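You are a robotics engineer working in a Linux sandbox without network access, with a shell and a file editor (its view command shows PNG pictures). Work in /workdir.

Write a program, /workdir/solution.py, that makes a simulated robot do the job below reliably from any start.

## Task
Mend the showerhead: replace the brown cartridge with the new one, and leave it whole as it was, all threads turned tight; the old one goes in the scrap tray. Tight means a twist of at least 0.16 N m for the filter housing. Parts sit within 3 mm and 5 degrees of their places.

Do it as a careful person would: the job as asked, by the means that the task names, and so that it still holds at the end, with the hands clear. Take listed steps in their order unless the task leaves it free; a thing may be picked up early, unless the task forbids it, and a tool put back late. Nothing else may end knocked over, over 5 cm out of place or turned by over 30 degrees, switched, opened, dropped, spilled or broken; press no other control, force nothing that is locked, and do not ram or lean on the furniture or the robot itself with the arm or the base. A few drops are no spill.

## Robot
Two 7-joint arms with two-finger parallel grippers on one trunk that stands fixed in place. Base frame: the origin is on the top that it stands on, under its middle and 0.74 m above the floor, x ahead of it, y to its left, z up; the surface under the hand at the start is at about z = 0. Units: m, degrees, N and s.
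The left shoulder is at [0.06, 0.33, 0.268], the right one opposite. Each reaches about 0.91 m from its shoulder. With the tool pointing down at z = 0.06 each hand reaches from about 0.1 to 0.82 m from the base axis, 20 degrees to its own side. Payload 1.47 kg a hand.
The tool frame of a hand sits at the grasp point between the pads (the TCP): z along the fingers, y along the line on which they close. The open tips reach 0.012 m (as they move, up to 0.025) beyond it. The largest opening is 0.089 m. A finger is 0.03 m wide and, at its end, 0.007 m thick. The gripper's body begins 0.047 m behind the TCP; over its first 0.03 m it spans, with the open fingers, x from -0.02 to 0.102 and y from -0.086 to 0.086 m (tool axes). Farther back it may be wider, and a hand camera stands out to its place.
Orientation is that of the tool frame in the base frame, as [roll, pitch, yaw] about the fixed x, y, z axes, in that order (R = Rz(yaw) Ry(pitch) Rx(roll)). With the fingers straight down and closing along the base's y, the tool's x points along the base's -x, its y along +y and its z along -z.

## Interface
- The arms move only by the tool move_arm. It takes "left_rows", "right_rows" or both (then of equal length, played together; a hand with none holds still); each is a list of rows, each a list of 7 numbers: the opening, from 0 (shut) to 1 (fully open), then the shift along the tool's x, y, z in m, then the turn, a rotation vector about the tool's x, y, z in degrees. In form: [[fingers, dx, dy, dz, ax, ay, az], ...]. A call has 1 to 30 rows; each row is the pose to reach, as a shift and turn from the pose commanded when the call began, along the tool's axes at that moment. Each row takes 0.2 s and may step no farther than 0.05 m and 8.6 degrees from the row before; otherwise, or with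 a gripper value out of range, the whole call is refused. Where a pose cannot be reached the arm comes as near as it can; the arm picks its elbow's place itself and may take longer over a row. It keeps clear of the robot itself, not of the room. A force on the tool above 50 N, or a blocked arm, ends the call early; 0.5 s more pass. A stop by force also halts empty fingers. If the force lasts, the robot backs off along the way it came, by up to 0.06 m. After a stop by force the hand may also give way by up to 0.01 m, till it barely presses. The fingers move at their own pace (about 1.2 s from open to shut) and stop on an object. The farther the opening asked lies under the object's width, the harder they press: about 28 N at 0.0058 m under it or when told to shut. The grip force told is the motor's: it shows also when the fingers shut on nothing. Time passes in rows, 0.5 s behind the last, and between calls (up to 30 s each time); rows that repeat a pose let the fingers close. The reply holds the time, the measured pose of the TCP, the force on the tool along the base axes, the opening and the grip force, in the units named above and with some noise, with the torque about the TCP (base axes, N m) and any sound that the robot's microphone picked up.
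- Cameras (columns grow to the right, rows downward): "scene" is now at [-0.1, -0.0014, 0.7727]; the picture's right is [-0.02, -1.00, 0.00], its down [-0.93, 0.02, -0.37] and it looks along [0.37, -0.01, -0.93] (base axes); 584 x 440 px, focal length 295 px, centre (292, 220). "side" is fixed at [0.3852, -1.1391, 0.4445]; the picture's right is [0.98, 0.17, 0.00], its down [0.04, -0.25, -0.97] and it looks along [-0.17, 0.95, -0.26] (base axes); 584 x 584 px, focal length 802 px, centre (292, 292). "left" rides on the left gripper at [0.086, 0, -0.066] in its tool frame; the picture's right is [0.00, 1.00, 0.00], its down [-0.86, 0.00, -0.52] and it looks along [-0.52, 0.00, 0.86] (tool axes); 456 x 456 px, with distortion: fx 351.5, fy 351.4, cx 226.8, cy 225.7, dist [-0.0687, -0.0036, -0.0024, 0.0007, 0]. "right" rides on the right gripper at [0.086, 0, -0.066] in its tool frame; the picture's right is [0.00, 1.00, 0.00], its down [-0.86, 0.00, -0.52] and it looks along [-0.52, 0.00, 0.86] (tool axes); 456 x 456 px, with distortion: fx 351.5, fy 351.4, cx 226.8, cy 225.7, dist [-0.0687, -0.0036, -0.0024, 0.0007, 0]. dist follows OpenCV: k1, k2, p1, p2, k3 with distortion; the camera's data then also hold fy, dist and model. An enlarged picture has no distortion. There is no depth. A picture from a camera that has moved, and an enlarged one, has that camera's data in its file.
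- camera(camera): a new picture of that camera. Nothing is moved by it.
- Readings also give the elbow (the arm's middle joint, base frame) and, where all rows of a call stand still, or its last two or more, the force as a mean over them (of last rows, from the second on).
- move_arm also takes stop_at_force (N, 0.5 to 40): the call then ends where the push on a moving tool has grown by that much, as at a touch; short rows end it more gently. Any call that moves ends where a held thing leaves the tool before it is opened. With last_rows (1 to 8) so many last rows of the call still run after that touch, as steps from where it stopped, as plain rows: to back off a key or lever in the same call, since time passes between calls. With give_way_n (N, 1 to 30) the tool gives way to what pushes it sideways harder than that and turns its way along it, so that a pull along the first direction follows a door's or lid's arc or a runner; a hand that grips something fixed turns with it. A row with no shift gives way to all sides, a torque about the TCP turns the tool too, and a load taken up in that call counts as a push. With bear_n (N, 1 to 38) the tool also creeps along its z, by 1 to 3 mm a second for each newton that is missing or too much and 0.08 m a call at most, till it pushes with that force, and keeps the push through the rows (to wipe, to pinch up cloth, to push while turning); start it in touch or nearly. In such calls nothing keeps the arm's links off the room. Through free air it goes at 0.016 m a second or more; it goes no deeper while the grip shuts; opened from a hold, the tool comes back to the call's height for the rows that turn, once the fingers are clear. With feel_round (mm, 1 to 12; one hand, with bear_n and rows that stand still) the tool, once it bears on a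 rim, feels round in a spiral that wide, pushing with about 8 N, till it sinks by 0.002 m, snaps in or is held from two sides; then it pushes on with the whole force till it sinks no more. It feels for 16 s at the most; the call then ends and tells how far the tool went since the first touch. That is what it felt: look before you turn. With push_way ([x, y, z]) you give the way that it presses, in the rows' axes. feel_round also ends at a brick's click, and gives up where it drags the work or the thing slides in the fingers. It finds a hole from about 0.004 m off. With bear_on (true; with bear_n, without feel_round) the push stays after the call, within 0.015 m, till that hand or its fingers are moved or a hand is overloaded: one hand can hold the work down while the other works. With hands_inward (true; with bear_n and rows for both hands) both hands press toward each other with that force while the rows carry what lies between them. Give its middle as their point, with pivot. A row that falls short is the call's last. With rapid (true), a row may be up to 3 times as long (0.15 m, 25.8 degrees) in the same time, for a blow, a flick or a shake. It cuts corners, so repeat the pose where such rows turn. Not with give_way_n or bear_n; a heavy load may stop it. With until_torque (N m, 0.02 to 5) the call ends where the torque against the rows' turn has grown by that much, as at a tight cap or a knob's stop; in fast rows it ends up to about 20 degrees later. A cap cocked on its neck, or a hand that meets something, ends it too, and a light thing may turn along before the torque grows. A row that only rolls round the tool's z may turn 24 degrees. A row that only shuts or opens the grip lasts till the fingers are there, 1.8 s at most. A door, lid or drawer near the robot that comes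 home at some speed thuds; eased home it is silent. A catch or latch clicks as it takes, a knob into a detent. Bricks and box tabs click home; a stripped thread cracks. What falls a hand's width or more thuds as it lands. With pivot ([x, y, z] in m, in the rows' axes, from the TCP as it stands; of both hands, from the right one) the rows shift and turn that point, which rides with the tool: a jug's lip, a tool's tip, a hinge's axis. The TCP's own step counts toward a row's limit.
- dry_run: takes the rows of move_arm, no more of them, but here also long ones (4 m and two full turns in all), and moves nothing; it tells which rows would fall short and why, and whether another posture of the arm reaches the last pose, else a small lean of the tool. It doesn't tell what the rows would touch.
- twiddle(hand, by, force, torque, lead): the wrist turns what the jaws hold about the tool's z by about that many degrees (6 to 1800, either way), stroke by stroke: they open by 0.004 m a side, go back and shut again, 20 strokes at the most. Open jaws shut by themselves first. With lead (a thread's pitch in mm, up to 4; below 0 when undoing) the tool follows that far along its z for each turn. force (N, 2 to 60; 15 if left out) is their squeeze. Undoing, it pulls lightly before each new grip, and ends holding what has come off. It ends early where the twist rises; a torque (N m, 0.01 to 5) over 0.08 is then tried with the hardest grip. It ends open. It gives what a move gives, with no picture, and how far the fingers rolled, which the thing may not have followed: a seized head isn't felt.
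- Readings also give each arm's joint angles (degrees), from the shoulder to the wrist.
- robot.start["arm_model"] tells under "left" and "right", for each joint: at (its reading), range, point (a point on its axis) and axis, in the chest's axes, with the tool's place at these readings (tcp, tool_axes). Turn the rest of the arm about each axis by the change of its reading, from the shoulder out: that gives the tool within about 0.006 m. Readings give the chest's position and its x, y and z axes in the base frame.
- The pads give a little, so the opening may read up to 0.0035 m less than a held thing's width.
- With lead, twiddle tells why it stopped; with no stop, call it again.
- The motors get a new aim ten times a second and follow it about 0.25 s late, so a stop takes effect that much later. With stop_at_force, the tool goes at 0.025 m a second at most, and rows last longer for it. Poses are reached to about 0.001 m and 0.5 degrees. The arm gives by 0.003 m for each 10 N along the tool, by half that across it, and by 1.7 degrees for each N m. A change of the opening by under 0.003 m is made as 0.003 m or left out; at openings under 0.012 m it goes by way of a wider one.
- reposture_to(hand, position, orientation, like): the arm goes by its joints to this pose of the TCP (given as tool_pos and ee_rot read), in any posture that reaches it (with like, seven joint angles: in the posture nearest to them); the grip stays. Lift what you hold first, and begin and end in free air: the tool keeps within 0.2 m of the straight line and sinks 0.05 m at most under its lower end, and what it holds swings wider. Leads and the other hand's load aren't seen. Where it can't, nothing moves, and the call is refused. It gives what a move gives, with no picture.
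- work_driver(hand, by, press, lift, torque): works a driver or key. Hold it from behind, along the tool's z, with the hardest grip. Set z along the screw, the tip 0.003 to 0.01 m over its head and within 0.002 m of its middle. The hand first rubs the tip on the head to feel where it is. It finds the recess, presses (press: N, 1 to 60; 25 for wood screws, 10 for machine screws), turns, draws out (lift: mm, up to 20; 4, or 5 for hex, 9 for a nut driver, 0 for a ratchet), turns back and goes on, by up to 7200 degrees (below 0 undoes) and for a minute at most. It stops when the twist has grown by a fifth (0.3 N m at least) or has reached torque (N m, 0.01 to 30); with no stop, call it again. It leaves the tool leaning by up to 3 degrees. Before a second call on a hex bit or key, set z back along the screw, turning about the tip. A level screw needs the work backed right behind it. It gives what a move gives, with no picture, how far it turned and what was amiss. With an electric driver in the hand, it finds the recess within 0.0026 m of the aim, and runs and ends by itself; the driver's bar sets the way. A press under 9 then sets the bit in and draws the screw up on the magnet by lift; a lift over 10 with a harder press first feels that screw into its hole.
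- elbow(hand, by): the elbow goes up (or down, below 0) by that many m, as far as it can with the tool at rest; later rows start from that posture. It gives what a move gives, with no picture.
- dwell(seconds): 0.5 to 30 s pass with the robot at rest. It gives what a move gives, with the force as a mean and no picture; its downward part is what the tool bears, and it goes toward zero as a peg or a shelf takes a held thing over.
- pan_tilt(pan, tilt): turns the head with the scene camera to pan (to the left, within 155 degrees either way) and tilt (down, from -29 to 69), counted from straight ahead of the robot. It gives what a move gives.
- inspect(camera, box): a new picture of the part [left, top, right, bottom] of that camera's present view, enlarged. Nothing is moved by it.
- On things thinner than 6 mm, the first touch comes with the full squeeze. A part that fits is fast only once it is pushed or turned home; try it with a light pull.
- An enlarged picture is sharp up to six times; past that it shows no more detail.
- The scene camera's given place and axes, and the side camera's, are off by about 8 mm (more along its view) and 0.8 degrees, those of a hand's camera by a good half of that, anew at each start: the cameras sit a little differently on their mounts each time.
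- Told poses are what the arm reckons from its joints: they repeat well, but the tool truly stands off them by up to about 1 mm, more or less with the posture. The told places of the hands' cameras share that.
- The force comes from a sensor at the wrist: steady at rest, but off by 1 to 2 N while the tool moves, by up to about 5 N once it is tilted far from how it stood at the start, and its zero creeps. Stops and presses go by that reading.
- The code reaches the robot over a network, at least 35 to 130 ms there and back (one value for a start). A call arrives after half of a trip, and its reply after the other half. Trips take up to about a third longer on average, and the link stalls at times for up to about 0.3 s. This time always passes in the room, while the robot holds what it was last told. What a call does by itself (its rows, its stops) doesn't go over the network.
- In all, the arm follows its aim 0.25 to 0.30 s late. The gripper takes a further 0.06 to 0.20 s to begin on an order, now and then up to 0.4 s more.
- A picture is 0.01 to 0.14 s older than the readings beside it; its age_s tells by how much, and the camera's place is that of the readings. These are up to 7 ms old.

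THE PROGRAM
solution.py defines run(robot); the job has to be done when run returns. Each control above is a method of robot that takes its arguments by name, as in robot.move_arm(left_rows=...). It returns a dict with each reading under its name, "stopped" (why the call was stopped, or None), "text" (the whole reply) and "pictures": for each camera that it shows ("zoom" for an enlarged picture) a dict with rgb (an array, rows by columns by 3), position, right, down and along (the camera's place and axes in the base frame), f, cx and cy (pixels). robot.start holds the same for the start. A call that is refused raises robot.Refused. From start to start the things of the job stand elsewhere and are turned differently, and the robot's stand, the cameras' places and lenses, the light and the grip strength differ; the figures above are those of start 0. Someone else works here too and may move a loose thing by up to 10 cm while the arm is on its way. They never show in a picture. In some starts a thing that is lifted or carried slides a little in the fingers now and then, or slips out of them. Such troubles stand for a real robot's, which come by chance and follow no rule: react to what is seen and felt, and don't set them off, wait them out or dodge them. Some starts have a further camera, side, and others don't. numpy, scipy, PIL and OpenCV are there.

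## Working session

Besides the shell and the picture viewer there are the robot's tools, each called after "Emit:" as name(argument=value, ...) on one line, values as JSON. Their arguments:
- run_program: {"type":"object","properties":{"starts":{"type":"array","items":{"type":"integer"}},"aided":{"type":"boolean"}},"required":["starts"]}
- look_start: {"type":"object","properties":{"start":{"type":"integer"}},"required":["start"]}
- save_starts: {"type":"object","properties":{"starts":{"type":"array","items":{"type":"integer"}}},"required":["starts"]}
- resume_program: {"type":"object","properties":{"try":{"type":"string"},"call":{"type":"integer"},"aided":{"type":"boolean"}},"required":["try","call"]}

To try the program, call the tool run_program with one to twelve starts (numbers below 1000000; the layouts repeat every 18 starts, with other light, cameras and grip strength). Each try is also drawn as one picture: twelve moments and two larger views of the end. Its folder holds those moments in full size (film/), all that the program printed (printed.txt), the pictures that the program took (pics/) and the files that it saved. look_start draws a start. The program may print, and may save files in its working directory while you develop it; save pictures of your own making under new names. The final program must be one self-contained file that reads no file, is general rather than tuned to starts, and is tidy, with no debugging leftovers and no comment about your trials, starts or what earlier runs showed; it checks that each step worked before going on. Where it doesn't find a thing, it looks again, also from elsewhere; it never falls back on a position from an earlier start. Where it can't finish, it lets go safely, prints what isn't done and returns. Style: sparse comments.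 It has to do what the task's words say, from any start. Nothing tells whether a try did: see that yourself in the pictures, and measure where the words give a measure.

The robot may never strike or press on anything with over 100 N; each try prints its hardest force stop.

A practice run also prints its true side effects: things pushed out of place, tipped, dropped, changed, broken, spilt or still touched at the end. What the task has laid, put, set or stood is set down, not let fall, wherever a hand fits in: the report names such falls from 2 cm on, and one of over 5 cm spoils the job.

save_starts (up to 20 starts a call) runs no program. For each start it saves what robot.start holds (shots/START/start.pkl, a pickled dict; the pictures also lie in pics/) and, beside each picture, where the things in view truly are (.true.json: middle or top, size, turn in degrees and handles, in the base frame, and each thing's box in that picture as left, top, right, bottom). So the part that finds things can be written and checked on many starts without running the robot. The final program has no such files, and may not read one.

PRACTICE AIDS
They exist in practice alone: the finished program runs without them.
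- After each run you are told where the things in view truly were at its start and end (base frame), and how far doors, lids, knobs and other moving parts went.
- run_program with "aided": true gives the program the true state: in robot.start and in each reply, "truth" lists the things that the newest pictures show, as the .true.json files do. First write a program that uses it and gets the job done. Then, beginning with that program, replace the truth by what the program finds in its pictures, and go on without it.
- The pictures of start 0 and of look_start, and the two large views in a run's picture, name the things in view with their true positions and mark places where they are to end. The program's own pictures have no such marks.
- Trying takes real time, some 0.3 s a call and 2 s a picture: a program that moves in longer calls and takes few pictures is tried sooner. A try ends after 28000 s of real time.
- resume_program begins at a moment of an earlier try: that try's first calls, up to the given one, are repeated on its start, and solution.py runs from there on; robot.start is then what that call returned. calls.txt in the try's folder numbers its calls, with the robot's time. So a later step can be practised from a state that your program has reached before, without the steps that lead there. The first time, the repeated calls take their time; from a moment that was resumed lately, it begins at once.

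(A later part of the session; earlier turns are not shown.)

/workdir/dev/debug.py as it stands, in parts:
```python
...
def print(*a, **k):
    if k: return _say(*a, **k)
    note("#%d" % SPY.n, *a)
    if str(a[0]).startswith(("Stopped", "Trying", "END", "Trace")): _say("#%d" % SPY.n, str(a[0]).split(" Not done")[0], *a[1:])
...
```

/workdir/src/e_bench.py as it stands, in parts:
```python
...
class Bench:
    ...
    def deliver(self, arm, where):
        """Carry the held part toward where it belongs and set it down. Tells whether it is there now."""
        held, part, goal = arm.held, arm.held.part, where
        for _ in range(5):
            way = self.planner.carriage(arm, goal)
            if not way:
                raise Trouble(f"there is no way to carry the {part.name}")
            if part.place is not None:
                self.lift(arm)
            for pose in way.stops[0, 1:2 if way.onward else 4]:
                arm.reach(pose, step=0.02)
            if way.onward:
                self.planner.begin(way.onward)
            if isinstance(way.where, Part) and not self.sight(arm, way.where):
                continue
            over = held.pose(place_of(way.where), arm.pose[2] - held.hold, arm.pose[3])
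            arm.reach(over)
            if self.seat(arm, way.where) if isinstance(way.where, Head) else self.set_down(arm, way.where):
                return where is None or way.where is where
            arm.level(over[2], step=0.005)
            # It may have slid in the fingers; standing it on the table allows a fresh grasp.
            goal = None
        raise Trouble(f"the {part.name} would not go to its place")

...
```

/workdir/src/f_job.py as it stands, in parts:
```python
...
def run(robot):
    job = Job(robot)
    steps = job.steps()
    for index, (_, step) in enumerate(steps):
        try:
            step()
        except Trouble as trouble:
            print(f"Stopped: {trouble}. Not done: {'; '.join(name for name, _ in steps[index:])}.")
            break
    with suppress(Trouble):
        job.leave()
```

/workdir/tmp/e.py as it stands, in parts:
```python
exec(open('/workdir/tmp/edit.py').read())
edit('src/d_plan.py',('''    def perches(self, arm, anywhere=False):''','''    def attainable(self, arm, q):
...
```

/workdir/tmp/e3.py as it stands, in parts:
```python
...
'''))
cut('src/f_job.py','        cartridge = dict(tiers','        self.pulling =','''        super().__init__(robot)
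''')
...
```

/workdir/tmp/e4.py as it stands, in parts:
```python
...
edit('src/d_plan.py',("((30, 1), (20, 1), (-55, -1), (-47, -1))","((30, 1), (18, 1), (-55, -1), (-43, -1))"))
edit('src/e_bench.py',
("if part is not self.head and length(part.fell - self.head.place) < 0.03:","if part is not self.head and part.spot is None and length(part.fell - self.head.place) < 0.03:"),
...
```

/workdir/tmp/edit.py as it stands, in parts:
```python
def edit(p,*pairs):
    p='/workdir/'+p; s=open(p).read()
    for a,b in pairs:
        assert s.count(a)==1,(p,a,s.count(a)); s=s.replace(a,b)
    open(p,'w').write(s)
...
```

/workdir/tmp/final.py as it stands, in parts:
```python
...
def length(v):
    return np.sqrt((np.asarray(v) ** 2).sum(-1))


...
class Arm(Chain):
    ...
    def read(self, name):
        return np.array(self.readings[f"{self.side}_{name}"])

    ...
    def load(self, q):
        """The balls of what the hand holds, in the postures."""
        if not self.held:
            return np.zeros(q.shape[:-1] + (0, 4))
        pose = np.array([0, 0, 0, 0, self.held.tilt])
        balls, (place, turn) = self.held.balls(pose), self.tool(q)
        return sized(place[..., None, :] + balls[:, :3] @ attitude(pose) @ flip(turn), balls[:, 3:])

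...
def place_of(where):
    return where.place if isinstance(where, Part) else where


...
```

```bash
cd /workdir && python - <<'E'
import cv2,numpy as np,json
ims=[]
for n in (699,702,718,725,728,753,758,760,787):
    im=cv2.imread(f'runs/049_start208/pics/{n}_right.png'); j=json.load(open(f'runs/049_start208/pics/{n}_right.json'))
    print(n,j.get('position'))
    im=cv2.resize(im,(380,380)); cv2.putText(im,str(n),(4,14),0,0.5,(0,255,255),1); ims.append(im)
cv2.imwrite('tmp/v.png',np.vstack([np.hstack(ims[i:i+3]) for i in (0,3,6)]))
E
sed -n 112,215p src/d_plan.py; cat src/b_view.py | sed -n 1,166p
```

```text
699 [0.167, 0.1849, 0.2565]
702 [0.169, 0.1865, 0.2251]
718 [0.1419, 0.1733, 0.4656]
725 [0.1, 0.2013, 0.2558]
728 [0.0999, 0.1999, 0.2252]
753 [0.1761, 0.1144, 0.257]
758 [0.1763, 0.1162, 0.2564]
760 [0.1763, 0.116, 0.2248]
787 [0.1774, 0.3329, 0.2552]
class Planner:
    """Finds postures and ways that keep clear of the robot, the room and the parts."""

    def __init__(self, arms, room, parts):
        self.arms, self.room, self.parts = arms, room, parts
        self.random = np.random.default_rng(0)
        self.shunned, self.reserved, self.pinned, self.places, self.comfort = [], [], [], None, {}
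        self.stock = {arm: self.airy_postures(arm) for arm in arms}
        self.passed = {arm: [] for arm in arms}

    def other(self, arm):
        return self.arms[arm is self.arms[0]]

    def airy_postures(self, arm):
        bounds = [-180, 0.2, 0.22, 0, -35], [180, 0.6, 0.42, 360, 25]
        way, reach, z, yaw, tilt = self.random.uniform(*bounds, (4000, 5)).T
        poses = np.column_stack([arm.shoulder[:2] + heading(way) * reach[:, None], z, yaw, tilt])
        q = arm.postures(poses, 24)[0]
        q = self.random.permutation(q[(arm.slack(q) > 18) & (arm.swivel(q) < SWIVEL - 10)])[:12000]
        return q[piecewise(lambda some: self.margins(arm, some).min(-1), q) > 0.01][:2500]

    def attainable(self, arm, q):
        """Whether the shoulder can turn to each posture, and the arm need not go all the way round to it."""
        turns = np.arange(-175, 176, 5)
        gaps = self.room.gaps(arm.balls(np.outer(turns, np.eye(7)[0]))[:, :1]).min(-1)
        stops = np.cumsum(gaps < min(0, np.interp(arm.q[0], turns, gaps)) - 0.003)
        free = abs(np.interp(q[:, 0], turns, stops) - np.interp(arm.q[0], turns, stops)) < 1
        return free & (q[:, 0] + q[:, 2] > -250)

    def perches(self, arm, anywhere=False):
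        """Postures to wait or look in, the nearest first. Those behind the mast are hard to get back from."""
        q = self.stock[arm]
        q = q[self.attainable(arm, q) & ((abs(q[:, 0] + q[:, 2] + 70) < 165) | anywhere)]
        q = q[np.argsort(length(q - arm.q) + 80 * bent_back(q))]
        return q[piecewise(lambda some: self.clearances(arm, some).min(-1), q) > (0.01 if anywhere else 0.02)]

    def posts(self, without=()):
        """The parts that stand about, as (place, radius, top)."""
        return [(part.place, radius, part.foot + top) for part in self.parts for radius, top in part.tiers
                if part.place is not None and all(length(part.place - place) > 0.02 for place in without)]

    def space(self, places, without=()):
        """How far the bare table reaches round each place."""
        gaps = [length(places - place) - radius for place, radius, *_ in self.posts(without) + FEET]
        return np.min([lookup(self.room.space, places), *gaps], 0)

    def margins(self, arm, q, at=(), load=None):
        """By how much each piece of the arm is clearer of each thing than it need be, the other arm aside."""
        balls = arm.balls(q)
        moving, far, near = (balls[..., links, :] for links in (arm.link >= 2, arm.link >= 5, arm.link <= 2))
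        gaps = [spacing(far, near) - 0.018, gap_to(moving, TRUNK_BERTH) - 0.008,
                4 * (moving[..., :-FINGER_BALLS, 2] - moving[..., :-FINGER_BALLS, 3] - 0.008),
                self.room.gaps(balls[..., arm.link == 1, :]) + 0.002,
                length(moving[..., :3] - self.other(arm).shoulder - [0, 0, 0.04]) - moving[..., 3] - 0.085]
        if load is not None:
            gaps.append(gap_to(load, TRUNK) - 0.015)
            moving = np.concatenate([moving, load], -2)
        gaps += [self.room.gaps(moving) - 0.01] + [gap_to(moving, body) - 0.018 for body in self.pinned]
        for place, radius, top in self.posts(at):
            aside, above = length(moving[..., :2] - place) - radius, moving[..., 2] - top
            gaps.append(np.hypot(np.maximum(aside, 0), np.maximum(above, 0)) - moving[..., 3] - 0.006)
        return np.concatenate(gaps, -1)

    def ease(self, arm, q, at=(), load=None):
        return np.minimum(self.margins(arm, q, at, load).min(-1), 0.002 * (arm.slack(q) - 12))

    def clearances(self, arm, q):
        """The margins in free air, with the load and the other arm, and with the elbow kept high."""
        balls, load = arm.balls(q), arm.load(q)
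        return np.concatenate([self.margins(arm, q, load=load), 0.002 * (SWIVEL - arm.swivel(q))[..., None],
                               gap_to(np.concatenate([balls, load], -2), self.other(arm).body) - 0.022,
                               load[..., 2] - 0.06, spacing(load, balls[..., arm.link <= 3, :]) - 0.02], -1)

    def starts(self, arm, poses, at=()):
        q, index = arm.postures(poses, 12)
        ease = np.minimum(self.ease(arm, q, at), 0.002 * (SWIVEL - arm.swivel(q))) if len(q) else np.zeros(0)
        ways = Ways(self, arm, q, poses[index], ease)
        for failed in self.shunned:
            ways.ease[length(q - failed) < 25] = -1
        return ways[(ways.ease > 0) & self.attainable(arm, q)]

    def here(self, arm):
        return Ways(self, arm, arm.q[None], arm.pose[None], np.ones(1))

    def chart(self):
        """For places on the table: the share of yaws at which each hand gets down there."""
        self.places = GRID[::3, ::3][self.room.space[::3, ::3] > 0.05]
        parts = [part.place for part in self.parts if part.place is not None]
        for arm in self.arms:
            shares = []
            for places in np.array_split(self.places, 60):
                poses = pose_at(places[:, None], 0.056, YAWS[::3])
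                q, index = arm.postures(poses.reshape(-1, 5), 18)
                easy = np.zeros(poses.shape[:2])
                easy.flat[index[self.ease(arm, q, parts) > 0.008]] = 1
                shares.append(easy.mean(1))
            self.comfort[arm] = np.concatenate(shares)

    def reserve(self, *ways):
        """Keep parts from being put down where the arms pass on these ways."""
        self.reserved = [way.arm.balls(way.trail[0, ::2]).reshape(-1, 4) for way in ways if way]

    def spots(self, part, cost, *teams):
        """Free places for the part that a hand of each team gets to, the cheapest first and no two close together."""


# ---------------------------------------------------------------- seeing

class View:
    """A picture with its camera's place, and what of it the robot hides."""

    def __init__(self, name, picture):
        self.name = name
        fx = picture["f"]
        self.lens = np.array([[fx, 0, picture["cx"]], [0, picture.get("fy", fx), picture["cy"]], [0, 0, 1]])
        self.place = np.array(picture["position"], float)
        self.axes = np.array([picture["right"], picture["down"], picture["along"]], float)
        self.rgb = np.ascontiguousarray(picture["rgb"], np.uint8)
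        if picture.get("dist") is not None:
            self.rgb = cv2.undistort(self.rgb, self.lens, np.array(picture["dist"], float))
        logs = np.log(cv2.GaussianBlur(np.float32(self.rgb), (0, 0), 1.2) + 6)
        red, green, blue = np.moveaxis(logs, -1, 0)
        self.tint = np.dstack([blue - red, 2 * green - red - blue, logs.mean(-1)])
        self.hidden = np.zeros(red.shape, np.float32)
        self.table = None

    def project(self, points):
        p = (points - self.place) @ (self.lens @ self.axes).T
        depth = p[..., 2]
        return np.where(depth[..., None] > 0.02, p[..., :2] / np.maximum(depth, 0.02)[..., None], -1e4), depth

    def sample(self, image, points, outside=0.0):
        pixels = self.project(points)[0].reshape(-1, 2).astype(np.float32)
        padded = np.resize(pixels, (len(pixels) // 1000 + 1, 1000, 2))
        values = cv2.remap(image, padded, None, cv2.INTER_LINEAR, borderValue=(outside,) * 4)
        return values.reshape(-1, *image.shape[2:])[:len(pixels)].reshape(points.shape[:-1] + image.shape[2:])

    def hide(self, balls):
        for (u, v), depth, radius in zip(*self.project(balls[:, :3]), balls[:, 3]):
            if depth > 0.07:
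                cv2.circle(self.hidden, (int(u), int(v)), int(self.lens[0, 0] * radius / depth), 1, -1)

    def shows(self, points):
        return self.sample(self.hidden, points, 1.0) < 0.5

    def tones(self, cells):
        points = at_height(cells, 0)
        return self.sample(self.tint, points)[self.shows(points)]

    def mark_table(self, tone):
        """Count each pixel's tint from the table's tone, and mark the pixels that are like it."""
        self.tint -= np.float32(tone)
        glare = np.clip((cv2.GaussianBlur(np.float32(self.rgb[..., 0]), (0, 0), 1.2) - 220) / 20, 0, 1)
        self.tint[..., 0] -= glare * np.maximum(self.tint[..., 0] + 0.28, 0)
        alike = (length(self.tint[..., :2]) < 0.11) & (self.tint[..., 2] > -0.8) & (self.tint[..., 2] < 0.55)
        self.table = cv2.morphologyEx(np.float32(alike), cv2.MORPH_OPEN, np.ones((3, 3)))


FINGER_EDGES = np.concatenate([np.linspace(a, b, count) * [1, side, 1] for side in (1, -1) for a, b, count in (
    ((.01, .0445, .0114), (-.01, .0445, .0114), 8), ((-.0148, .0445, .0074), (-.0148, .0445, -.007), 10),
    ((.0151, .047, .0107), (.0151, .05, .0107), 4), ((.0151, .0516, .0087), (.0151, .0516, .003), 5))])


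class Mount:
    """How a hand's camera truly sits, found from the outline of the open fingers in its pictures."""

    def __init__(self, arm):
        self.arm, self.masks, self.error = arm, [], np.zeros(6)

    @staticmethod
    def seated(view, error):
        view = copy.copy(view)
        view.place = view.place + 0.0045 * error[:3] @ view.axes
        view.axes = Rotation.from_rotvec(0.45 * error[3:], degrees=True).as_matrix() @ view.axes
        return view

    def correct(self, view):
        light = view.rgb.max(-1)
        blobs = ndimage.label(light < 0.6 * np.median(light))[0]
        corners = np.concatenate([blobs[-30:, 5:20], blobs[-30:, -20:-5]])
        fingers = np.isin(blobs, corners[corners > 0])
        view.hidden = cv2.dilate(np.float32(fingers), np.ones((7, 7)))
        if self.arm.read("finger_gap") > OPENING - 0.0007 and len(self.masks) < 8:
            self.masks.append(fingers)
            inside = np.mean(self.masks, 0) > 0.7
            away = ndimage.distance_transform_edt(~inside) - ndimage.distance_transform_edt(inside)
            away = ndimage.gaussian_filter(away - 0.5 * np.sign(away), 1)
            edges = self.arm.place + FINGER_EDGES @ self.arm.turn.T

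            def misfit(error, noise):
                pixels = self.seated(view, error).project(edges)[0]
                offsets = ndimage.map_coordinates(away, pixels.T[::-1], order=1, mode="nearest")
                return np.concatenate([offsets / noise, error])

            self.error = np.zeros(6)
            for noise in (5, 0.7):
                self.error = least_squares(misfit, self.error, args=(noise,), loss="cauchy", f_scale=2.5).x
        return self.seated(view, self.error)


CELL, TALLEST = 0.01, 0.28
GRID = patch([0, 0], 1.1, CELL)
LEVELS = np.arange(0, 0.42, CELL)


def lookup(field, places):
    return ndimage.map_coordinates(field, np.moveaxis((places - GRID[0, 0]) / CELL, -1, 0), order=1, mode="nearest")


class Room:
    """The table, the walls round it and how high the unknown things on it may be."""

    def __init__(self, views):
        self.bound = np.full(GRID.shape[:2], TALLEST)
        self.top = length(GRID) < 1.1
        for view in views:
            self.carve(view)
        labels, _ = ndimage.label(ndimage.binary_opening(self.bound == 0, iterations=2))
        sizes = np.bincount(labels.ravel())
        centre, size, angle = cv2.minAreaRect(np.float32(GRID[(labels > 0) & (sizes[labels] > 0.05 * sizes[1:].max())]))
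        if size[0] < size[1]:
            size, angle = size[::-1], angle + 90
        self.normals = heading(angle + np.array([90, 270, 0, 180]))
        self.edges = self.normals @ centre + np.repeat(size[::-1], 2) / 2 + CELL
        beyond = GRID @ self.normals.T - self.edges
        self.top = (beyond < 0).all(-1)
        # The floor, unlike the wall, is strongly tinted; it lies beyond the open one of the long edges.
        tints = []
        for edge in (0, 1):
            strip = at_height(GRID[(abs(beyond[..., edge] - 0.1) < 0.05) & (beyond[..., 2:] < -0.2).all(-1)], 0)
            seen = np.concatenate([length(v.sample(v.tint, strip)[v.shows(strip), :2]) for v in views])
            tints.append(np.median(seen) if len(seen) else 0)
        self.front = int(np.argmax(tints))
        self.walls = self.edges + [0, 0, 0.04, 0.04]
        self.walls[self.front] += 0.4
        self.apron = (beyond[..., self.front] > -0.03) & (beyond[..., 2:] < 0).all(-1)
        self.clear([(place, radius + 0.01) for place, radius in FEET])

    def carve(self, view):
        """Whatever lies before a pixel of bare table is air."""
        berth = 11 if view.name == "scene" else 7
        bare = cv2.erode(view.table * (1 - view.hidden), np.ones((berth, berth)), borderValue=0)
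        for z in LEVELS:
            cells = self.top & (self.bound > z)
            self.bound[cells] = np.where(view.sample(bare, at_height(GRID[cells], z)) > 0.9, z, self.bound[cells])

    def clear(self, circles=()):
        """Leave known things (place, radius) out of the map, and work out the distances to the rest."""
        for place, radius in circles:
            self.bound[length(GRID - place) < radius + 0.02] = 0
        height = np.where(self.apron, 0, np.where(self.top, self.bound, TALLEST))
        height[~ndimage.binary_opening(height > 0, np.ones((2, 2)))] = 0
        self.height = ndimage.grey_closing(height, 3)
        self.distance = np.full(GRID.shape[:2] + LEVELS.shape, 9, np.float32)
        for z in np.unique(self.height[self.height > 0]):
            aside = ndimage.distance_transform_edt(self.height < z, CELL)
            away = np.hypot(np.float32(aside[..., None]), np.float32(np.maximum(LEVELS + CELL - z, 0)))
            self.distance = np.minimum(self.distance, away - CELL / 2)
        self.space = ndimage.distance_transform_edt(self.top & (self.height == 0), CELL)

    def gaps(self, balls):
        """The gaps from the balls to the unknown things, to the walls and to the shelf over the table."""
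        x, y, z, radius = np.moveaxis(balls, -1, 0)
        index = [(x - GRID[0, 0, 0]) / CELL, (y - GRID[0, 0, 1]) / CELL, z / CELL]
        things = ndimage.map_coordinates(self.distance, index, order=1, mode="nearest") + np.maximum(z - LEVELS[-1], 0)
        walls = self.walls - balls[..., :2] @ self.normals.T
        back = walls[..., 1 - self.front]
        outside = np.stack([back - 0.15, np.where(back < 0.08, 0.57, 0.63) - z], -1)
        shelf = length(np.maximum(outside, 0)) + np.minimum(outside.max(-1), 0)
        return np.concatenate([gap - radius for gap in (things, walls.min(-1), shelf)], -1)
```

View /workdir/tmp/v.png

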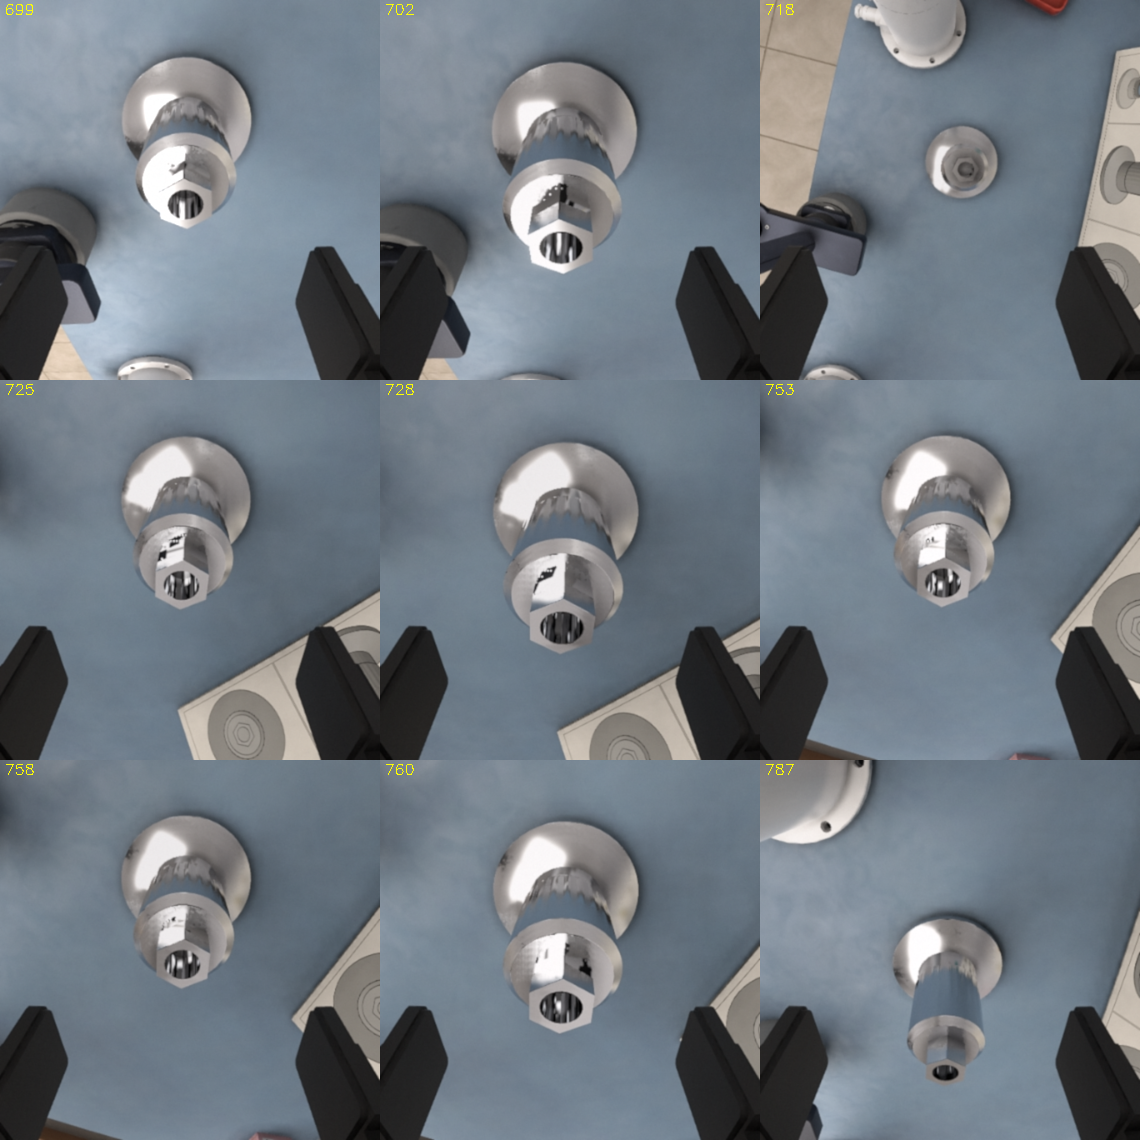

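```bash
cd /workdir && cat tmp/edit.py && cat dev/mk.sh && cat dev/simall.sh && ls dev && python - <<'E'
exec(open('tmp/edit.py').read())
edit('src/e_bench.py',("return where is None or way.where is where","return where is None or length(part.place - place_of(where)) < 0.025"))
E
sed -n 215,262p src/d_plan.py
```

```text
def edit(p,*pairs):
    p='/workdir/'+p; s=open(p).read()
    for a,b in pairs:
        assert s.count(a)==1,(p,a,s.count(a)); s=s.replace(a,b)
    open(p,'w').write(s)
def cut(p,a,b,new):
    p='/workdir/'+p; s=open(p).read(); i=s.index(a); j=s.index(b,i) if b else len(s)
    open(p,'w').write(s[:i]+new+s[j:])
#!/bin/bash
cd /workdir; cat src/*.py > tmp/final.py; if [ "$1" = final ]; then cp tmp/final.py solution.py; else cat tmp/final.py dev/debug.py $1 > solution.py; fi; python -m py_compile solution.py; python -m pyflakes tmp/final.py 2>/dev/null; wc -l tmp/final.py
#!/bin/bash
cd /workdir/dev; export OMP_NUM_THREADS=1 OPENBLAS_NUM_THREADS=1; rm -f ../tmp/fail_*.pkl ../tmp/sim_*.txt
echo ${@:-0 1 2 3 4 5 6 7 8 9 10 11 12 13 14 15 16 17} | tr ' ' '\n' | xargs -P2 -I{} sh -c 'timeout 400 python sim.py {} > ../tmp/sim_{}.txt 2>&1'
for n in ${@:-0 1 2 3 4 5 6 7 8 9 10 11 12 13 14 15 16 17}; do sed 's/array//g; s/  */ /g' ../tmp/sim_$n.txt | cut -c1-190 | uniq | head -14; done
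body.py
debug.py
drop.py
drop1.py
e1.py
e10.py
e11.py
e12.py
e13.py
e14.py
e15.py
e16.py
e2.py
e3.py
e4.py
e5.py
e6.py
e7.py
e8.py
e9.py
elib.py
fake.py
fell.py
k2.py
kin.py
lay.py
lg.sh
load.py
looks.py
lying.py
mk.sh
relook.py
replay.py
resume.py
sim.py
simall.sh
simlie.py
survey.py
topple.py
        """Free places for the part that a hand of each team gets to, the cheapest first and no two close together."""
        places = self.places
        space = self.space(places, [] if part.place is None or part.base else [part.place]) - part.radius
        for balls in self.reserved:
            space = np.minimum(space, gap_to(part.balls(places, np.zeros(len(places))), balls).min(-1) + 0.01)
        comfort = np.min([np.max([self.comfort[arm] for arm in team], 0) for team in teams], 0)
        cost = cost(places) - 4 * np.minimum(space, 0.08) - 0.5 * np.minimum(comfort, 0.6)
        cost[(space < 0.03) | (comfort == 0)] = np.inf
        while cost.min() < np.inf:
            place = places[cost.argmin()]
            cost[length(places - place) < 0.05] = np.inf
            yield place

    def carry(self, ways, held, where):
        """From the grasp on: lift the part clear, take it over, set it down and leave."""
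        part, source, goal = held.part, held.place(ways.pose[0]), place_of(where)
        foot = part.foot_on(where)
        below = [other.foot + other.height for other in self.parts
                 if other.place is not None and part not in (other, other.base)
                 and min(length(other.place - source), length(other.place - goal)) < 0.02]
        clear = max(below, default=0) + 0.015
        ends = np.unique(self.starts(ways.arm, held.pose(goal, foot, YAWS[::2]), [goal]).yaw)
        across = (goal - source)[::-1] * [-1, 1]
        found = None
        for rise, bend in itertools.product((0, 0.05, 0.1), (0, 0.3, -0.3, 0.6, -0.6)) if len(ends) else ():
            if not bend:
                raised = held.raised(ways.pose, clear + rise + held.hold)
                lifted = ways.to(raised, [source], held if held.slant else None).best(60)
            index, end = np.nonzero(abs(wrap(ends - lifted.yaw[:, None])) < 150)
            trial = lifted[index]
            over = held.pose(goal, clear + rise, trial.yaw + wrap(ends[end] - trial.yaw))
            trial = trial.to((trial.pose + over) / 2 + [*bend * across, 0, 0, 0], [source, goal], held)
            if trial:
                over = held.pose(goal, clear + rise, 2 * trial.yaw - trial.stops[:, -2, 3])
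                trial = trial.to(over, [source, goal], held)
            found = cheapest([found, trial.best(30).level(foot + held.hold, [goal], held).level(HOVER, [goal])])
            if found and found.ease[0] > 0.7 * min(ways.ease.max(), 0.012):
                break
        if found:
            found.held, found.where = held, where
        return found

    def swing(self, ways, held, where):
        """From the grasp on: lift the part, and bring it down from any posture over its goal."""
        source, goal = held.place(ways.pose[0]), place_of(where)
        low = ways.pose[0, 2] < HOVER - 0.01
        up = (ways.to(held.raised(ways.pose, HOVER), [source], held) if low else ways).best()
        down = self.starts(ways.arm, held.pose(goal, HOVER - held.hold, YAWS), [goal])
```

```bash
cd /workdir && python - <<'E'
exec(open('tmp/edit.py').read())
edit('src/f_job.py',("""        except Trouble as trouble:
            print(f"Stopped""","""        except Exception as trouble:
            print(f"Stopped"""))
E
cat dev/debug.py; dev/mk.sh; tail -5 solution.py
```

```text
# ---- practice only
import pickle, time, traceback
np.set_printoptions(precision=4, suppress=True, linewidth=170)
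LOG = open("log.txt", "w")
def note(*a):
    print(*a, file=LOG, flush=True)
_say = print
NAMES = {"vitamin cartridge": "vitamin cartridge"}
def truth(rd, name):
    for t in rd.get("truth", []) or []:
        if t["name"] == name and ("centre" in t or name == "scrap tray"):
            return t
TRAIL, JOBS = [], []
class Spy:
    def __init__(s, robot):
        s.robot, s.n, s.start, s.Refused, s.rd = robot, 0, robot.start, robot.Refused, dict(robot.start)
    def __getattr__(s, name):
        def call(**k):
            s.n += 1
            try:
                r = getattr(s.robot, name)(**k); s.rd.update(r)
            except s.Refused as e:
                note("#%d REFUSED" % s.n, name, str(e)[:80], k.get("hand"), "L", s.rd["left_joint angles"], "R", s.rd["right_joint angles"], "like", np.round(k.get("like", 0), 1).tolist()); raise
            TRAIL.append((s.n, s.rd["left_joint angles"], s.rd["right_joint angles"], {t["name"] + str(round(t["centre"][0], 1)) * (t["name"] == "pen pot"): t for t in r.get("truth") or [] if "centre" in t}))
            if name == "reposture_to":
                off = abs(np.array(r[k["hand"] + "_joint angles"]) - k["like"]).max()
                if off > 15: note("#%d OFF" % s.n, k["hand"], round(off), r[k["hand"] + "_joint angles"], np.round(k["like"]))
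            extra = [l for l in r["text"].split("\n") if not l.startswith(("left_", "right_", "chest", "head pan", "time_s", "taken")) and "joints allow" not in l and l.strip()]
            extra = [e for e in extra if "changed by as much as was asked" not in e and not e.startswith(("stops so far", "hardest press"))]
            if extra and name != "camera": note("  #%d" % s.n, name, [e[:230] for e in extra])
            return r
        return call
def wrap_method(cls, name, after):
    f = getattr(cls, name)
    def g(self, *a, **k):
        t = time.process_time(); r = f(self, *a, **k); after(self, a, r, time.process_time() - t); return r
    setattr(cls, name, g)
def located(self, a, r, t):
    part = a[0]; tr = truth(SPY.rd, part.name)
    err = None if r is None or not tr else ((r - (tr.get("centre") or tr["top"])[:2]) * 1000).round(1)
    note("#%d locate" % SPY.n, part.name, a[1][-1].name, r, "err", err, "z %.3f" % a[1][-1].place[2], tr and tr.get("tilt"), *([] if part.fell is None else ["lie", part.lie, "%.1fs" % t]))
    if len(a[1]) < 4:
        v = a[1][-1]
        LOOKS.append(dict(n=SPY.n, name=part.name, foot=part.foot, found=r is not None, place=part.place if r is None else r, rgb=np.uint8(v.rgb.clip(0, 255)), hidden=np.packbits(v.hidden > 0.5), cam=(v.name, v.lens, v.place, v.axes),
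                          tone=self.tones.get(v.name), truth=SPY.rd.get("truth"), arms={x.side: (x.pose, x.held and x.held.part.name) for x in self.arms}))
    for arm in self.arms:
        tr = arm.held and truth(SPY.rd, arm.held.part.name)
        if tr:
            d = np.array(tr["centre"]) - arm.place; c, s_ = heading(arm.pose[3])
            note("     held", arm.held.part.name, "back,side,z", (1000 * np.array([d[0] * c + d[1] * s_, d[1] * c - d[0] * s_, d[2]])).round(1), "tilt", tr.get("tilt"))
LOOKS = []
wrap_method(Bench, "survey", lambda s, a, r, t: JOBS.append(s))
wrap_method(Bench, "find", located)
wrap_method(Arm, "land", lambda s, a, r, t: note("#%d land" % SPY.n, s.side, s.held and s.held.part.name, "z %.4f" % a[0], "d %.1f" % (1000 * (r - a[0])), s.force.round(1)))
TW = []
def shifted(s, a, r, t):
    if abs(s.twist) > 0.06 and s.read("finger_gap") < 0.06: note("#%d   twist %.2f yaw %.1f" % (SPY.n, s.twist, s.pose[3]), s.force.round(1))
wrap_method(Arm, "shift", shifted)
wrap_method(Job, "make_room", lambda s, a, r, t: note("#%d bench" % SPY.n, s.home, s.bench, "%.1fs" % t))
wrap_method(Planner, "transfer", lambda s, a, r, t: note("#%d transfer" % SPY.n, a[0].name, r and (r.arm.side, getattr(r.where, "name", r.where), "tilt", r.held.tilt, "swing" * bool(r.onward), "ease %.3f" % r.ease[0], r.stops[0, :, 3].round(), r.stops[0, :, 2]), "%.1fs" % t))
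wrap_method(Planner, "route", lambda s, a, r, t: note("#%d route" % SPY.n, a[0].side, *((None, [x.q.round() for x in s.arms], np.round(a[1][0]), len(a[1])) if r is None else (len(r),)), "%.1fs" % t))
wrap_method(Planner, "begin", lambda s, a, r, t: note("#%d begin" % SPY.n, a[0].arm.side, a[0].arm.pose, "dq", abs(a[0].arm.q - a[0].trail[0, 0]).max().round(), "ease %.3f" % a[0].ease[0], getattr(a[0], "span", "")))
def print(*a, **k):
    if k: return _say(*a, **k)
    note("#%d" % SPY.n, *a)
    if str(a[0]).startswith(("Stopped", "Trying", "END", "Trace")): _say("#%d" % SPY.n, str(a[0]).split(" Not done")[0], *a[1:])
_check = Arm.check_load
def check_load(arm):
    if arm.held and not arm.holds:
        name = arm.held.part.name
        note("#%d SLIP" % SPY.n, arm.side, name, "hand", arm.pose, "gap", arm.read("finger_gap"), "t", SPY.rd["time_s"])
        if "truth" in SPY.start:
            for cam in (arm.side, "scene"):
                SPY.camera(camera=cam)
                note("     ", cam, [(t["name"], t.get("centre"), t.get("tilt"), t.get("turn")) for t in SPY.rd["truth"] if t["name"] in (name, "strainer")])
    _check(arm)
Arm.check_load = check_load
_run = run
def run(robot):
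    global SPY
    SPY = Spy(robot)
    try:
        _run(SPY)
    except Exception:
        print(traceback.format_exc()[-1500:])
    import resource
    note("peak MB", resource.getrusage(resource.RUSAGE_SELF).ru_maxrss // 1024, "cpu %.0f" % time.process_time())
    pickle.dump((TRAIL, JOBS and vars(JOBS[0].room) | dict(distance=None), robot.start['arm_model']), open('trail.pkl', 'wb'))
    LOG.close(); pickle.dump(LOOKS, open('looks.pkl', 'wb'))
1841 tmp/final.py
        print(traceback.format_exc()[-1500:])
    import resource
    note("peak MB", resource.getrusage(resource.RUSAGE_SELF).ru_maxrss // 1024, "cpu %.0f" % time.process_time())
    pickle.dump((TRAIL, JOBS and vars(JOBS[0].room) | dict(distance=None), robot.start['arm_model']), open('trail.pkl', 'wb'))
    LOG.close(); pickle.dump(LOOKS, open('looks.pkl', 'wb'))
```

Emit:
run_program(starts=[208], aided=true)

```text
start 208: the program ran to its end; ended at 977 s after 705 calls; force stops 0; side effects: none; picture: runs/050_start208/film.png
truly, at the start (base frame, m): spray head middle [0.187, 0.247, 0.028], turned -71.0 degrees; new cartridge middle [0.276, 0.002, 0.027], turned -178.0 degrees; filter housing middle [0.187, 0.247, 0.088], turned -71.0 degrees; scrap tray top [0.21, 0.478, 0.004], turned -102.0 degrees; pen pot middle [0.365, 0.53, 0.05], turned -97.0 degrees; scrap tray middle [0.21, 0.478, 0.011], turned -102.0 degrees; leaflet middle [0.475, 0.18, 0.133], turned -82.0 degrees
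truly, at the end (base frame, m): spray head middle [0.159, 0.101, 0.028], turned -71.0 degrees; new cartridge middle [0.159, 0.101, 0.051], turned -162.0 degrees; vitamin cartridge middle [0.158, 0.102, 0.084], turned 140.0 degrees; strainer middle [0.158, 0.102, 0.098], turned 132.0 degrees; filter housing middle [0.205, 0.277, 0.029], turned -158.0 degrees; brown cartridge middle [0.208, 0.478, 0.031], turned 98.0 degrees; scrap tray top [0.21, 0.478, 0.004], turned -102.0 degrees; scrap tray middle [0.21, 0.478, 0.011], turned -102.0 degrees; leaflet middle [0.475, 0.18, 0.133], turned -82.0 degrees; pen pot middle [0.365, 0.53, 0.05], turned -97.0 degrees
#298 Trying again: the new cartridge has moved.
#525 Trying again: the filter housing slipped out of the fingers.
#554 Trying again: the filter housing slipped out of the fingers.
#582 Trying again: the fingers missed the filter housing.
#597 Trying again: the fingers missed the filter housing.
#613 Trying again: the fingers missed the filter housing.
#631 Trying again: the fingers missed the filter housing.
#649 Trying again: the fingers missed the filter housing.
#663 Trying again: the fingers missed the filter housing.
#681 Trying again: the fingers missed the filter housing.
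#697 Stopped: the fingers missed the filter housing.
```

```bash
cd /workdir && ls runs | tail -3 && ls runs/050_start208 && awk '/#49[0-9]|#5[0-9][0-9]/{p=1} p' runs/050_start208/log.txt | cut -c1-260 | head -70
```

```text
049_start210
049_start211
050_start208
calls.txt
film
film.png
log.txt
looks.pkl
pics
printed.txt
solution.py
trail.pkl
#492 land right filter housing z 0.1085 d 8.3 [ 0.3 -0.5  3.4]
#494 transfer filter housing ('right', array([0.22, 0.25]), 'tilt', 0, '', 'ease 0.036', array([-336., -336., -336., -336., -336., -336.]), array([0.176, 0.176, 0.176, 0.176, 0.055, 0.19 ])) 0.3s
#506 land right filter housing z 0.0550 d 6.0 [0.5 0.6 2.4]
#509 locate filter housing right [0.2196 0.2499] err [ 0.6 -0.1] z 0.252 0
#509 transfer filter housing ('right', 'spray head', 'tilt', 0, '', 'ease 0.037', array([24., 24., 24., 24., 24., 24., 24.]), array([0.19  , 0.055 , 0.176 , 0.176 , 0.176 , 0.1085, 0.19  ])) 0.9s
#511 begin right [   0.2197    0.2501    0.1903 -336.3      -0.    ] dq 6.0 ease 0.037 None
#512 locate filter housing right [0.2196 0.2497] err [ 0.6 -0.3] z 0.252 0
#516 locate filter housing right [0.2192 0.2497] err [ 0.2 -0.3] z 0.174 0
#521 transfer filter housing ('right', 'spray head', 'tilt', 0, '', 'ease 0.037', array([-336., -336., -336., -336., -336., -336.]), array([0.055 , 0.176 , 0.176 , 0.176 , 0.1085, 0.19  ])) 0.1s
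  #523 move_arm ['stopped in row 6 (right hand): the held thing left the tool; the commanded pose is now the measured one']
#523 SLIP right filter housing hand [   0.219     0.2494    0.1707 -336.2      -0.    ] gap 0.0197 t 737.9
      right [('strainer', [0.158, 0.102, 0.098], 0, None), ('filter housing', [0.258, 0.208, 0.029], 90, None)]
      scene [('strainer', [0.158, 0.102, 0.098], 0, None), ('filter housing', [0.259, 0.208, 0.029], 90, None)]
#525 Trying again: the filter housing slipped out of the fingers.
#529 route left 2 0.0s
#532 locate filter housing left None err None z 0.488 90 lie None 0.1s
#532 route right 3 0.0s
#535 locate filter housing right None err None z 0.405 90 lie None 0.1s
#535 route left 2 0.0s
#537 locate filter housing left [0.2569 0.2284] err [-2.1 19.4] z 0.488 90 lie None 0.2s
#537 transfer filter housing ('right', 'spray head', 'tilt', 0, '', 'ease 0.036', array([60., 60., 60., 54., 48., 48., 48.]), array([0.19  , 0.055 , 0.176 , 0.176 , 0.176 , 0.1085, 0.19  ])) 0.9s
#538 route right 2 0.0s
#543 begin right [   0.2563    0.2287    0.1898 -300.       -0.1   ] dq 2.0 ease 0.036 None
#544 locate filter housing right [0.2567 0.229 ] err [-2.3 20. ] z 0.252 90 lie None 0.0s
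#547 locate filter housing right [0.2653 0.2288] err [ 6.3 19.8] z 0.175 90 lie None 0.0s
#550 transfer filter housing ('right', 'spray head', 'tilt', 0, '', 'ease 0.033', array([-300., -300., -306., -312., -312., -312.]), array([0.055 , 0.176 , 0.176 , 0.176 , 0.1085, 0.19  ])) 0.1s
  #552 move_arm ['stopped in row 6 (right hand): the held thing left the tool; the commanded pose is now the measured one']
#552 SLIP right filter housing hand [   0.2652    0.2292    0.1719 -299.9      -0.    ] gap 0.0219 t 775.9
      right [('strainer', [0.158, 0.102, 0.098], 0, None), ('filter housing', [0.225, 0.243, 0.029], 90, None)]
      scene [('strainer', [0.158, 0.102, 0.098], 0, None), ('filter housing', [0.225, 0.243, 0.029], 90, None)]
#554 Trying again: the filter housing slipped out of the fingers.
#558 route right 2 0.0s
#561 locate filter housing right None err None z 0.405 90 lie None 0.1s
#561 route left 2 0.0s
#563 locate filter housing left None err None z 0.488 90 lie None 0.1s
#563 route left 2 0.0s
#565 locate filter housing left None err None z 0.425 90 lie None 0.2s
#565 route left 2 0.0s
#569 locate filter housing left [0.2148 0.2572] err [-10.2  14.2] z 0.494 90 lie None 0.2s
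#569 transfer filter housing ('right', 'spray head', 'tilt', 0, '', 'ease 0.031', array([24., 24., 24., 24., 24., 24., 24.]), array([0.19  , 0.055 , 0.176 , 0.176 , 0.176 , 0.1085, 0.19  ])) 0.8s
#570 route right 2 0.0s
#573 begin right [   0.215     0.2576    0.19   -335.9       0.    ] dq 1.0 ease 0.031 None
#574 locate filter housing right [0.2192 0.2606] err [-5.8 17.6] z 0.252 90 lie None 0.0s
#578 locate filter housing right [0.227  0.2638] err [ 2.  20.8] z 0.175 90 lie None 0.0s
#582 Trying again: the fingers missed the filter housing.
#586 transfer filter housing ('right', 'spray head', 'tilt', 0, '', 'ease 0.038', array([24., 24., 24., 24., 24., 24., 24.]), array([0.19  , 0.055 , 0.176 , 0.176 , 0.176 , 0.1085, 0.19  ])) 0.9s
#589 begin right [   0.2268    0.2637    0.1901 -336.       -0.1   ] dq 4.0 ease 0.038 None
#590 locate filter housing right [0.2186 0.273 ] err [-2.4 18. ] z 0.253 90 lie None 0.0s
#592 locate filter housing right [0.2304 0.2704] err [ 9.4 15.4] z 0.175 90 lie None 0.0s
#597 Trying again: the fingers missed the filter housing.
#601 transfer filter housing ('right', 'spray head', 'tilt', 0, '', 'ease 0.038', array([24., 24., 24., 24., 24., 24., 24.]), array([0.19  , 0.055 , 0.176 , 0.176 , 0.176 , 0.1085, 0.19  ])) 0.8s
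#603 begin right [   0.2307    0.2705    0.1898 -336.001     0.2   ] dq 6.0 ease 0.038 None
#604 locate filter housing right [0.2266 0.2668] err [ 6.6 11.8] z 0.252 90 lie None 0.0s
#608 locate filter housing right [0.2222 0.275 ] err [ 2.2 20. ] z 0.176 90 lie None 0.0s
#613 Trying again: the fingers missed the filter housing.
#617 transfer filter housing ('right', 'spray head', 'tilt', 0, '', 'ease 0.032', array([24., 24., 24., 24., 24., 24., 24.]), array([0.19  , 0.055 , 0.176 , 0.176 , 0.176 , 0.1085, 0.19  ])) 0.8s
#621 begin right [   0.2228    0.2756    0.1909 -336.0997   -0.1   ] dq 4.0 ease 0.032 None
#622 locate filter housing right [0.2126 0.2844] err [-1.4 18.4] z 0.253 90 lie None 0.0s
#626 locate filter housing right [0.2232 0.2798] err [ 9.2 13.8] z 0.176 90 lie None 0.0s
#631 Trying again: the fingers missed the filter housing.
#635 transfer filter housing ('right', 'spray head', 'tilt', 0, '', 'ease 0.031', array([24., 24., 24., 24., 24., 24., 24.]), array([0.19  , 0.055 , 0.176 , 0.176 , 0.176 , 0.1085, 0.19  ])) 0.8s
#639 begin right [   0.2232    0.2793    0.1896 -336.0003    0.2   ] dq 5.0 ease 0.031 None
#640 locate filter housing right [0.2134 0.2854] err [-0.6 19.4] z 0.251 90 lie None 0.0s
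#644 locate filter housing right [0.2232 0.2804] err [ 9.2 14.4] z 0.176 90 lie None 0.0s
#649 Trying again: the fingers missed the filter housing.
#653 transfer filter housing ('right', 'spray head', 'tilt', 0, '', 'ease 0.031', array([24., 24., 24., 24., 24., 24., 24.]), array([0.19  , 0.055 , 0.176 , 0.176 , 0.176 , 0.1085, 0.19  ])) 0.8s
#657 begin right [   0.223     0.2801    0.19   -335.899     0.3   ] dq 5.0 ease 0.031 None
#658 locate filter housing right [0.2178 0.277 ] err [ 7.8 11. ] z 0.252 90 lie None 0.0s
#660 locate filter housing right [0.2212 0.2788] err [11.2 12.8] z 0.175 90 lie None 0.0s
#663 Trying again: the fingers missed the filter housing.
```

```bash
cd /workdir && grep -h -A2 "SLIP" runs/*/log.txt | cut -c1-230 | grep -v '^--' | awk '/SLIP/{print; next} /scene|left|right/{print}' | grep -A2 "housing\|spray head" | grep -v '^--' | tail -60; echo; grep -l SLIP runs/*/log.txt | wc -l; ls runs/*/log.txt | wc -l; grep -h SLIP runs/*/log.txt | awk '{print $4,$5}' | sort | uniq -c
```

```text
      scene [('spray head', [0.156, 0.222, 0.028], 0, None)]
#287 SLIP right new cartridge hand [  0.2547  -0.4025   0.1908 120.       0.    ] gap 0.0076 t 413.5
      right [('new cartridge', [0.255, -0.404, 0.027], 0, None)]
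#164 SLIP left filter housing hand [ 0.2197 -0.0805  0.1761 24.2995  0.3   ] gap 0.0 t 265.6
      left [('strainer', [0.127, 0.04, 0.098], 0, None), ('filter housing', [0.337, -0.031, -0.711], 90, None)]
      scene [('strainer', [0.127, 0.04, 0.098], 0, None), ('filter housing', [0.337, -0.031, -0.711], 90, None)]
#138 SLIP left filter housing hand [ 0.1894 -0.1403  0.176  48.1993 -0.2   ] gap 0.0 t 270.3
      left [('strainer', [0.157, -0.002, 0.098], 0, None), ('filter housing', [0.528, -0.442, -0.711], 90, None)]
      scene [('strainer', [0.157, -0.002, 0.098], 0, None), ('filter housing', [0.528, -0.442, -0.711], 90, None)]
#163 SLIP left vitamin cartridge hand [   0.2389   -0.1262    0.1196 -144.4      -0.    ] gap 0.0372 t 278.7
      left [('vitamin cartridge', [0.214, -0.093, 0.012], 0, None), ('strainer', [0.214, -0.093, 0.026], 0, None)]
#144 SLIP right filter housing hand [   0.2313    0.2769    0.1755 -246.       -0.    ] gap 0.0 t 233.7
      right [('strainer', [0.213, 0.212, 0.098], 0, None), ('filter housing', [0.273, 0.488, 0.028], 90, None)]
      scene [('strainer', [0.213, 0.212, 0.098], 0, None), ('filter housing', [0.273, 0.488, 0.028], 90, None)]
#179 SLIP right vitamin cartridge hand [   0.1903    0.1899    0.1189 -120.       -0.    ] gap 0.0369 t 278.8
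      right [('vitamin cartridge', [0.19, 0.191, 0.012], 0, None), ('strainer', [0.24, 0.2, 0.008], 0, None)]
#160 SLIP left filter housing hand [ 0.22   -0.0497  0.1752 24.0007  0.2   ] gap 0.0 t 271.6
      left [('strainer', [0.129, 0.039, 0.098], 0, None), ('filter housing', [0.22, -0.051, 0.044], 0, None)]
      scene [('strainer', [0.129, 0.039, 0.098], 0, None), ('filter housing', [0.22, -0.051, 0.044], 0, None)]
#301 SLIP left brown cartridge hand [   0.1262    0.0312    0.1319 -119.8797   15.4002] gap 0.0 t 458.9
      left [('strainer', [0.219, -0.05, 0.026], 0, None), ('brown cartridge', [0.128, 0.039, 0.079], 6, None)]
#148 SLIP left filter housing hand [ 0.1095 -0.1509  0.1764 23.8021 -0.4   ] gap 0.0 t 239.3
      left [('filter housing', [0.108, -0.151, 0.097], 0, None)]
      scene [('filter housing', [0.108, -0.151, 0.097], 0, None)]
#237 SLIP right brown cartridge hand [  0.1265   0.1018   0.1903 -84.1264  15.3   ] gap 0.0 t 376.5
      right [('strainer', [0.041, -0.17, 0.026], 0, None), ('brown cartridge', [0.1, 0.156, 0.032], 70, None)]
#205 SLIP right filter housing hand [  -0.08     0.19     0.176 -144.       0.   ] gap 0.0571 t 296.4
      right [('strainer', [0.049, 0.171, 0.098], 0, None), ('filter housing', [-0.087, 0.268, 0.047], 94, None)]
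      scene [('strainer', [0.049, 0.171, 0.098], 0, None), ('filter housing', [-0.1, 0.324, 0.015], 161, None)]
#352 SLIP right new cartridge hand [  0.2884  -0.273    0.097  132.4014  45.    ] gap 0.0 t 519.3
      right [('new cartridge', [0.292, -0.266, 0.021], 90, None), ('strainer', [0.039, -0.169, 0.026], 0, None)]
#145 SLIP left filter housing hand [ 0.1096 -0.1516  0.176  24.      0.    ] gap 0.0528 t 229.4
      left [('filter housing', [0.108, -0.152, 0.097], 0, None)]
      scene [('filter housing', [0.108, -0.152, 0.097], 0, None)]
#258 SLIP left brown cartridge hand [   0.1015   -0.1574    0.1663 -155.9469   15.4001] gap 0.0 t 372.1
      left [('strainer', [0.219, -0.168, 0.026], 0, None), ('brown cartridge', [0.109, -0.144, 0.073], 28, None)]
#467 SLIP left filter housing hand [   0.0403   -0.1694    0.1482 -575.7997    0.2   ] gap 0.018 t 675.8
      left [('strainer', [0.161, -0.138, 0.098], 0, None), ('filter housing', [0.042, -0.16, 0.044], 0, None)]
      scene [('strainer', [0.161, -0.138, 0.098], 0, None), ('filter housing', [0.042, -0.16, 0.044], 0, None)]
#170 SLIP right filter housing hand [   0.2237    0.1649    0.1758 -144.2005   -0.1   ] gap 0.0375 t 272.4
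      right [('filter housing', [0.224, 0.164, 0.097], 0, None)]
      scene [('filter housing', [0.224, 0.164, 0.097], 0, None)]
#330 SLIP right new cartridge hand [   0.2337    0.047     0.1123 -228.2       0.1   ] gap 0.0272 t 506.0
      right [('new cartridge', [0.286, -0.025, 0.021], 90, None), ('strainer', [0.161, -0.05, 0.026], 0, None)]
#182 SLIP right filter housing hand [  0.2491   0.1297   0.1165 540.      -0.    ] gap 0.0585 t 306.9
      right [('filter housing', [0.248, 0.129, 0.097], 0, None)]
      scene [('filter housing', [0.248, 0.129, 0.097], 0, None)]
#278 SLIP right new cartridge hand [   0.1516    0.1131    0.1132 -318.3002    0.1   ] gap 0.0175 t 420.1
      right [('new cartridge', [0.141, 0.069, 0.021], 90, None), ('strainer', [0.191, 0.19, 0.026], 0, None)]
#501 SLIP right filter housing hand [   0.1901   -0.0508    0.1381 -324.       -0.    ] gap 0.0 t 737.2
      right [('strainer', [0.08, 0.144, 0.098], 1, None), ('filter housing', [0.191, -0.052, 0.044], 0, None)]
      scene [('strainer', [0.08, 0.144, 0.098], 1, None), ('filter housing', [0.191, -0.052, 0.044], 0, None)]
#485 SLIP right new cartridge hand [   0.1615    0.0715    0.1131 -287.9      -0.1   ] gap 0.008 t 839.1
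      right [('new cartridge', [0.16, 0.068, 0.027], 0, None), ('strainer', [0.22, 0.129, 0.026], 0, None)]
#523 SLIP right filter housing hand [   0.219     0.2494    0.1707 -336.2      -0.    ] gap 0.0197 t 737.9
      right [('strainer', [0.158, 0.102, 0.098], 0, None), ('filter housing', [0.258, 0.208, 0.029], 90, None)]
      scene [('strainer', [0.158, 0.102, 0.098], 0, None), ('filter housing', [0.259, 0.208, 0.029], 90, None)]
#552 SLIP right filter housing hand [   0.2652    0.2292    0.1719 -299.9      -0.    ] gap 0.0219 t 775.9
      right [('strainer', [0.158, 0.102, 0.098], 0, None), ('filter housing', [0.225, 0.243, 0.029], 90, None)]
      scene [('strainer', [0.158, 0.102, 0.098], 0, None), ('filter housing', [0.225, 0.243, 0.029], 90, None)]

45
117
     14 brown cartridge
     13 filter housing
     25 new cartridge
      1 spray head
      9 vitamin cartridge
```

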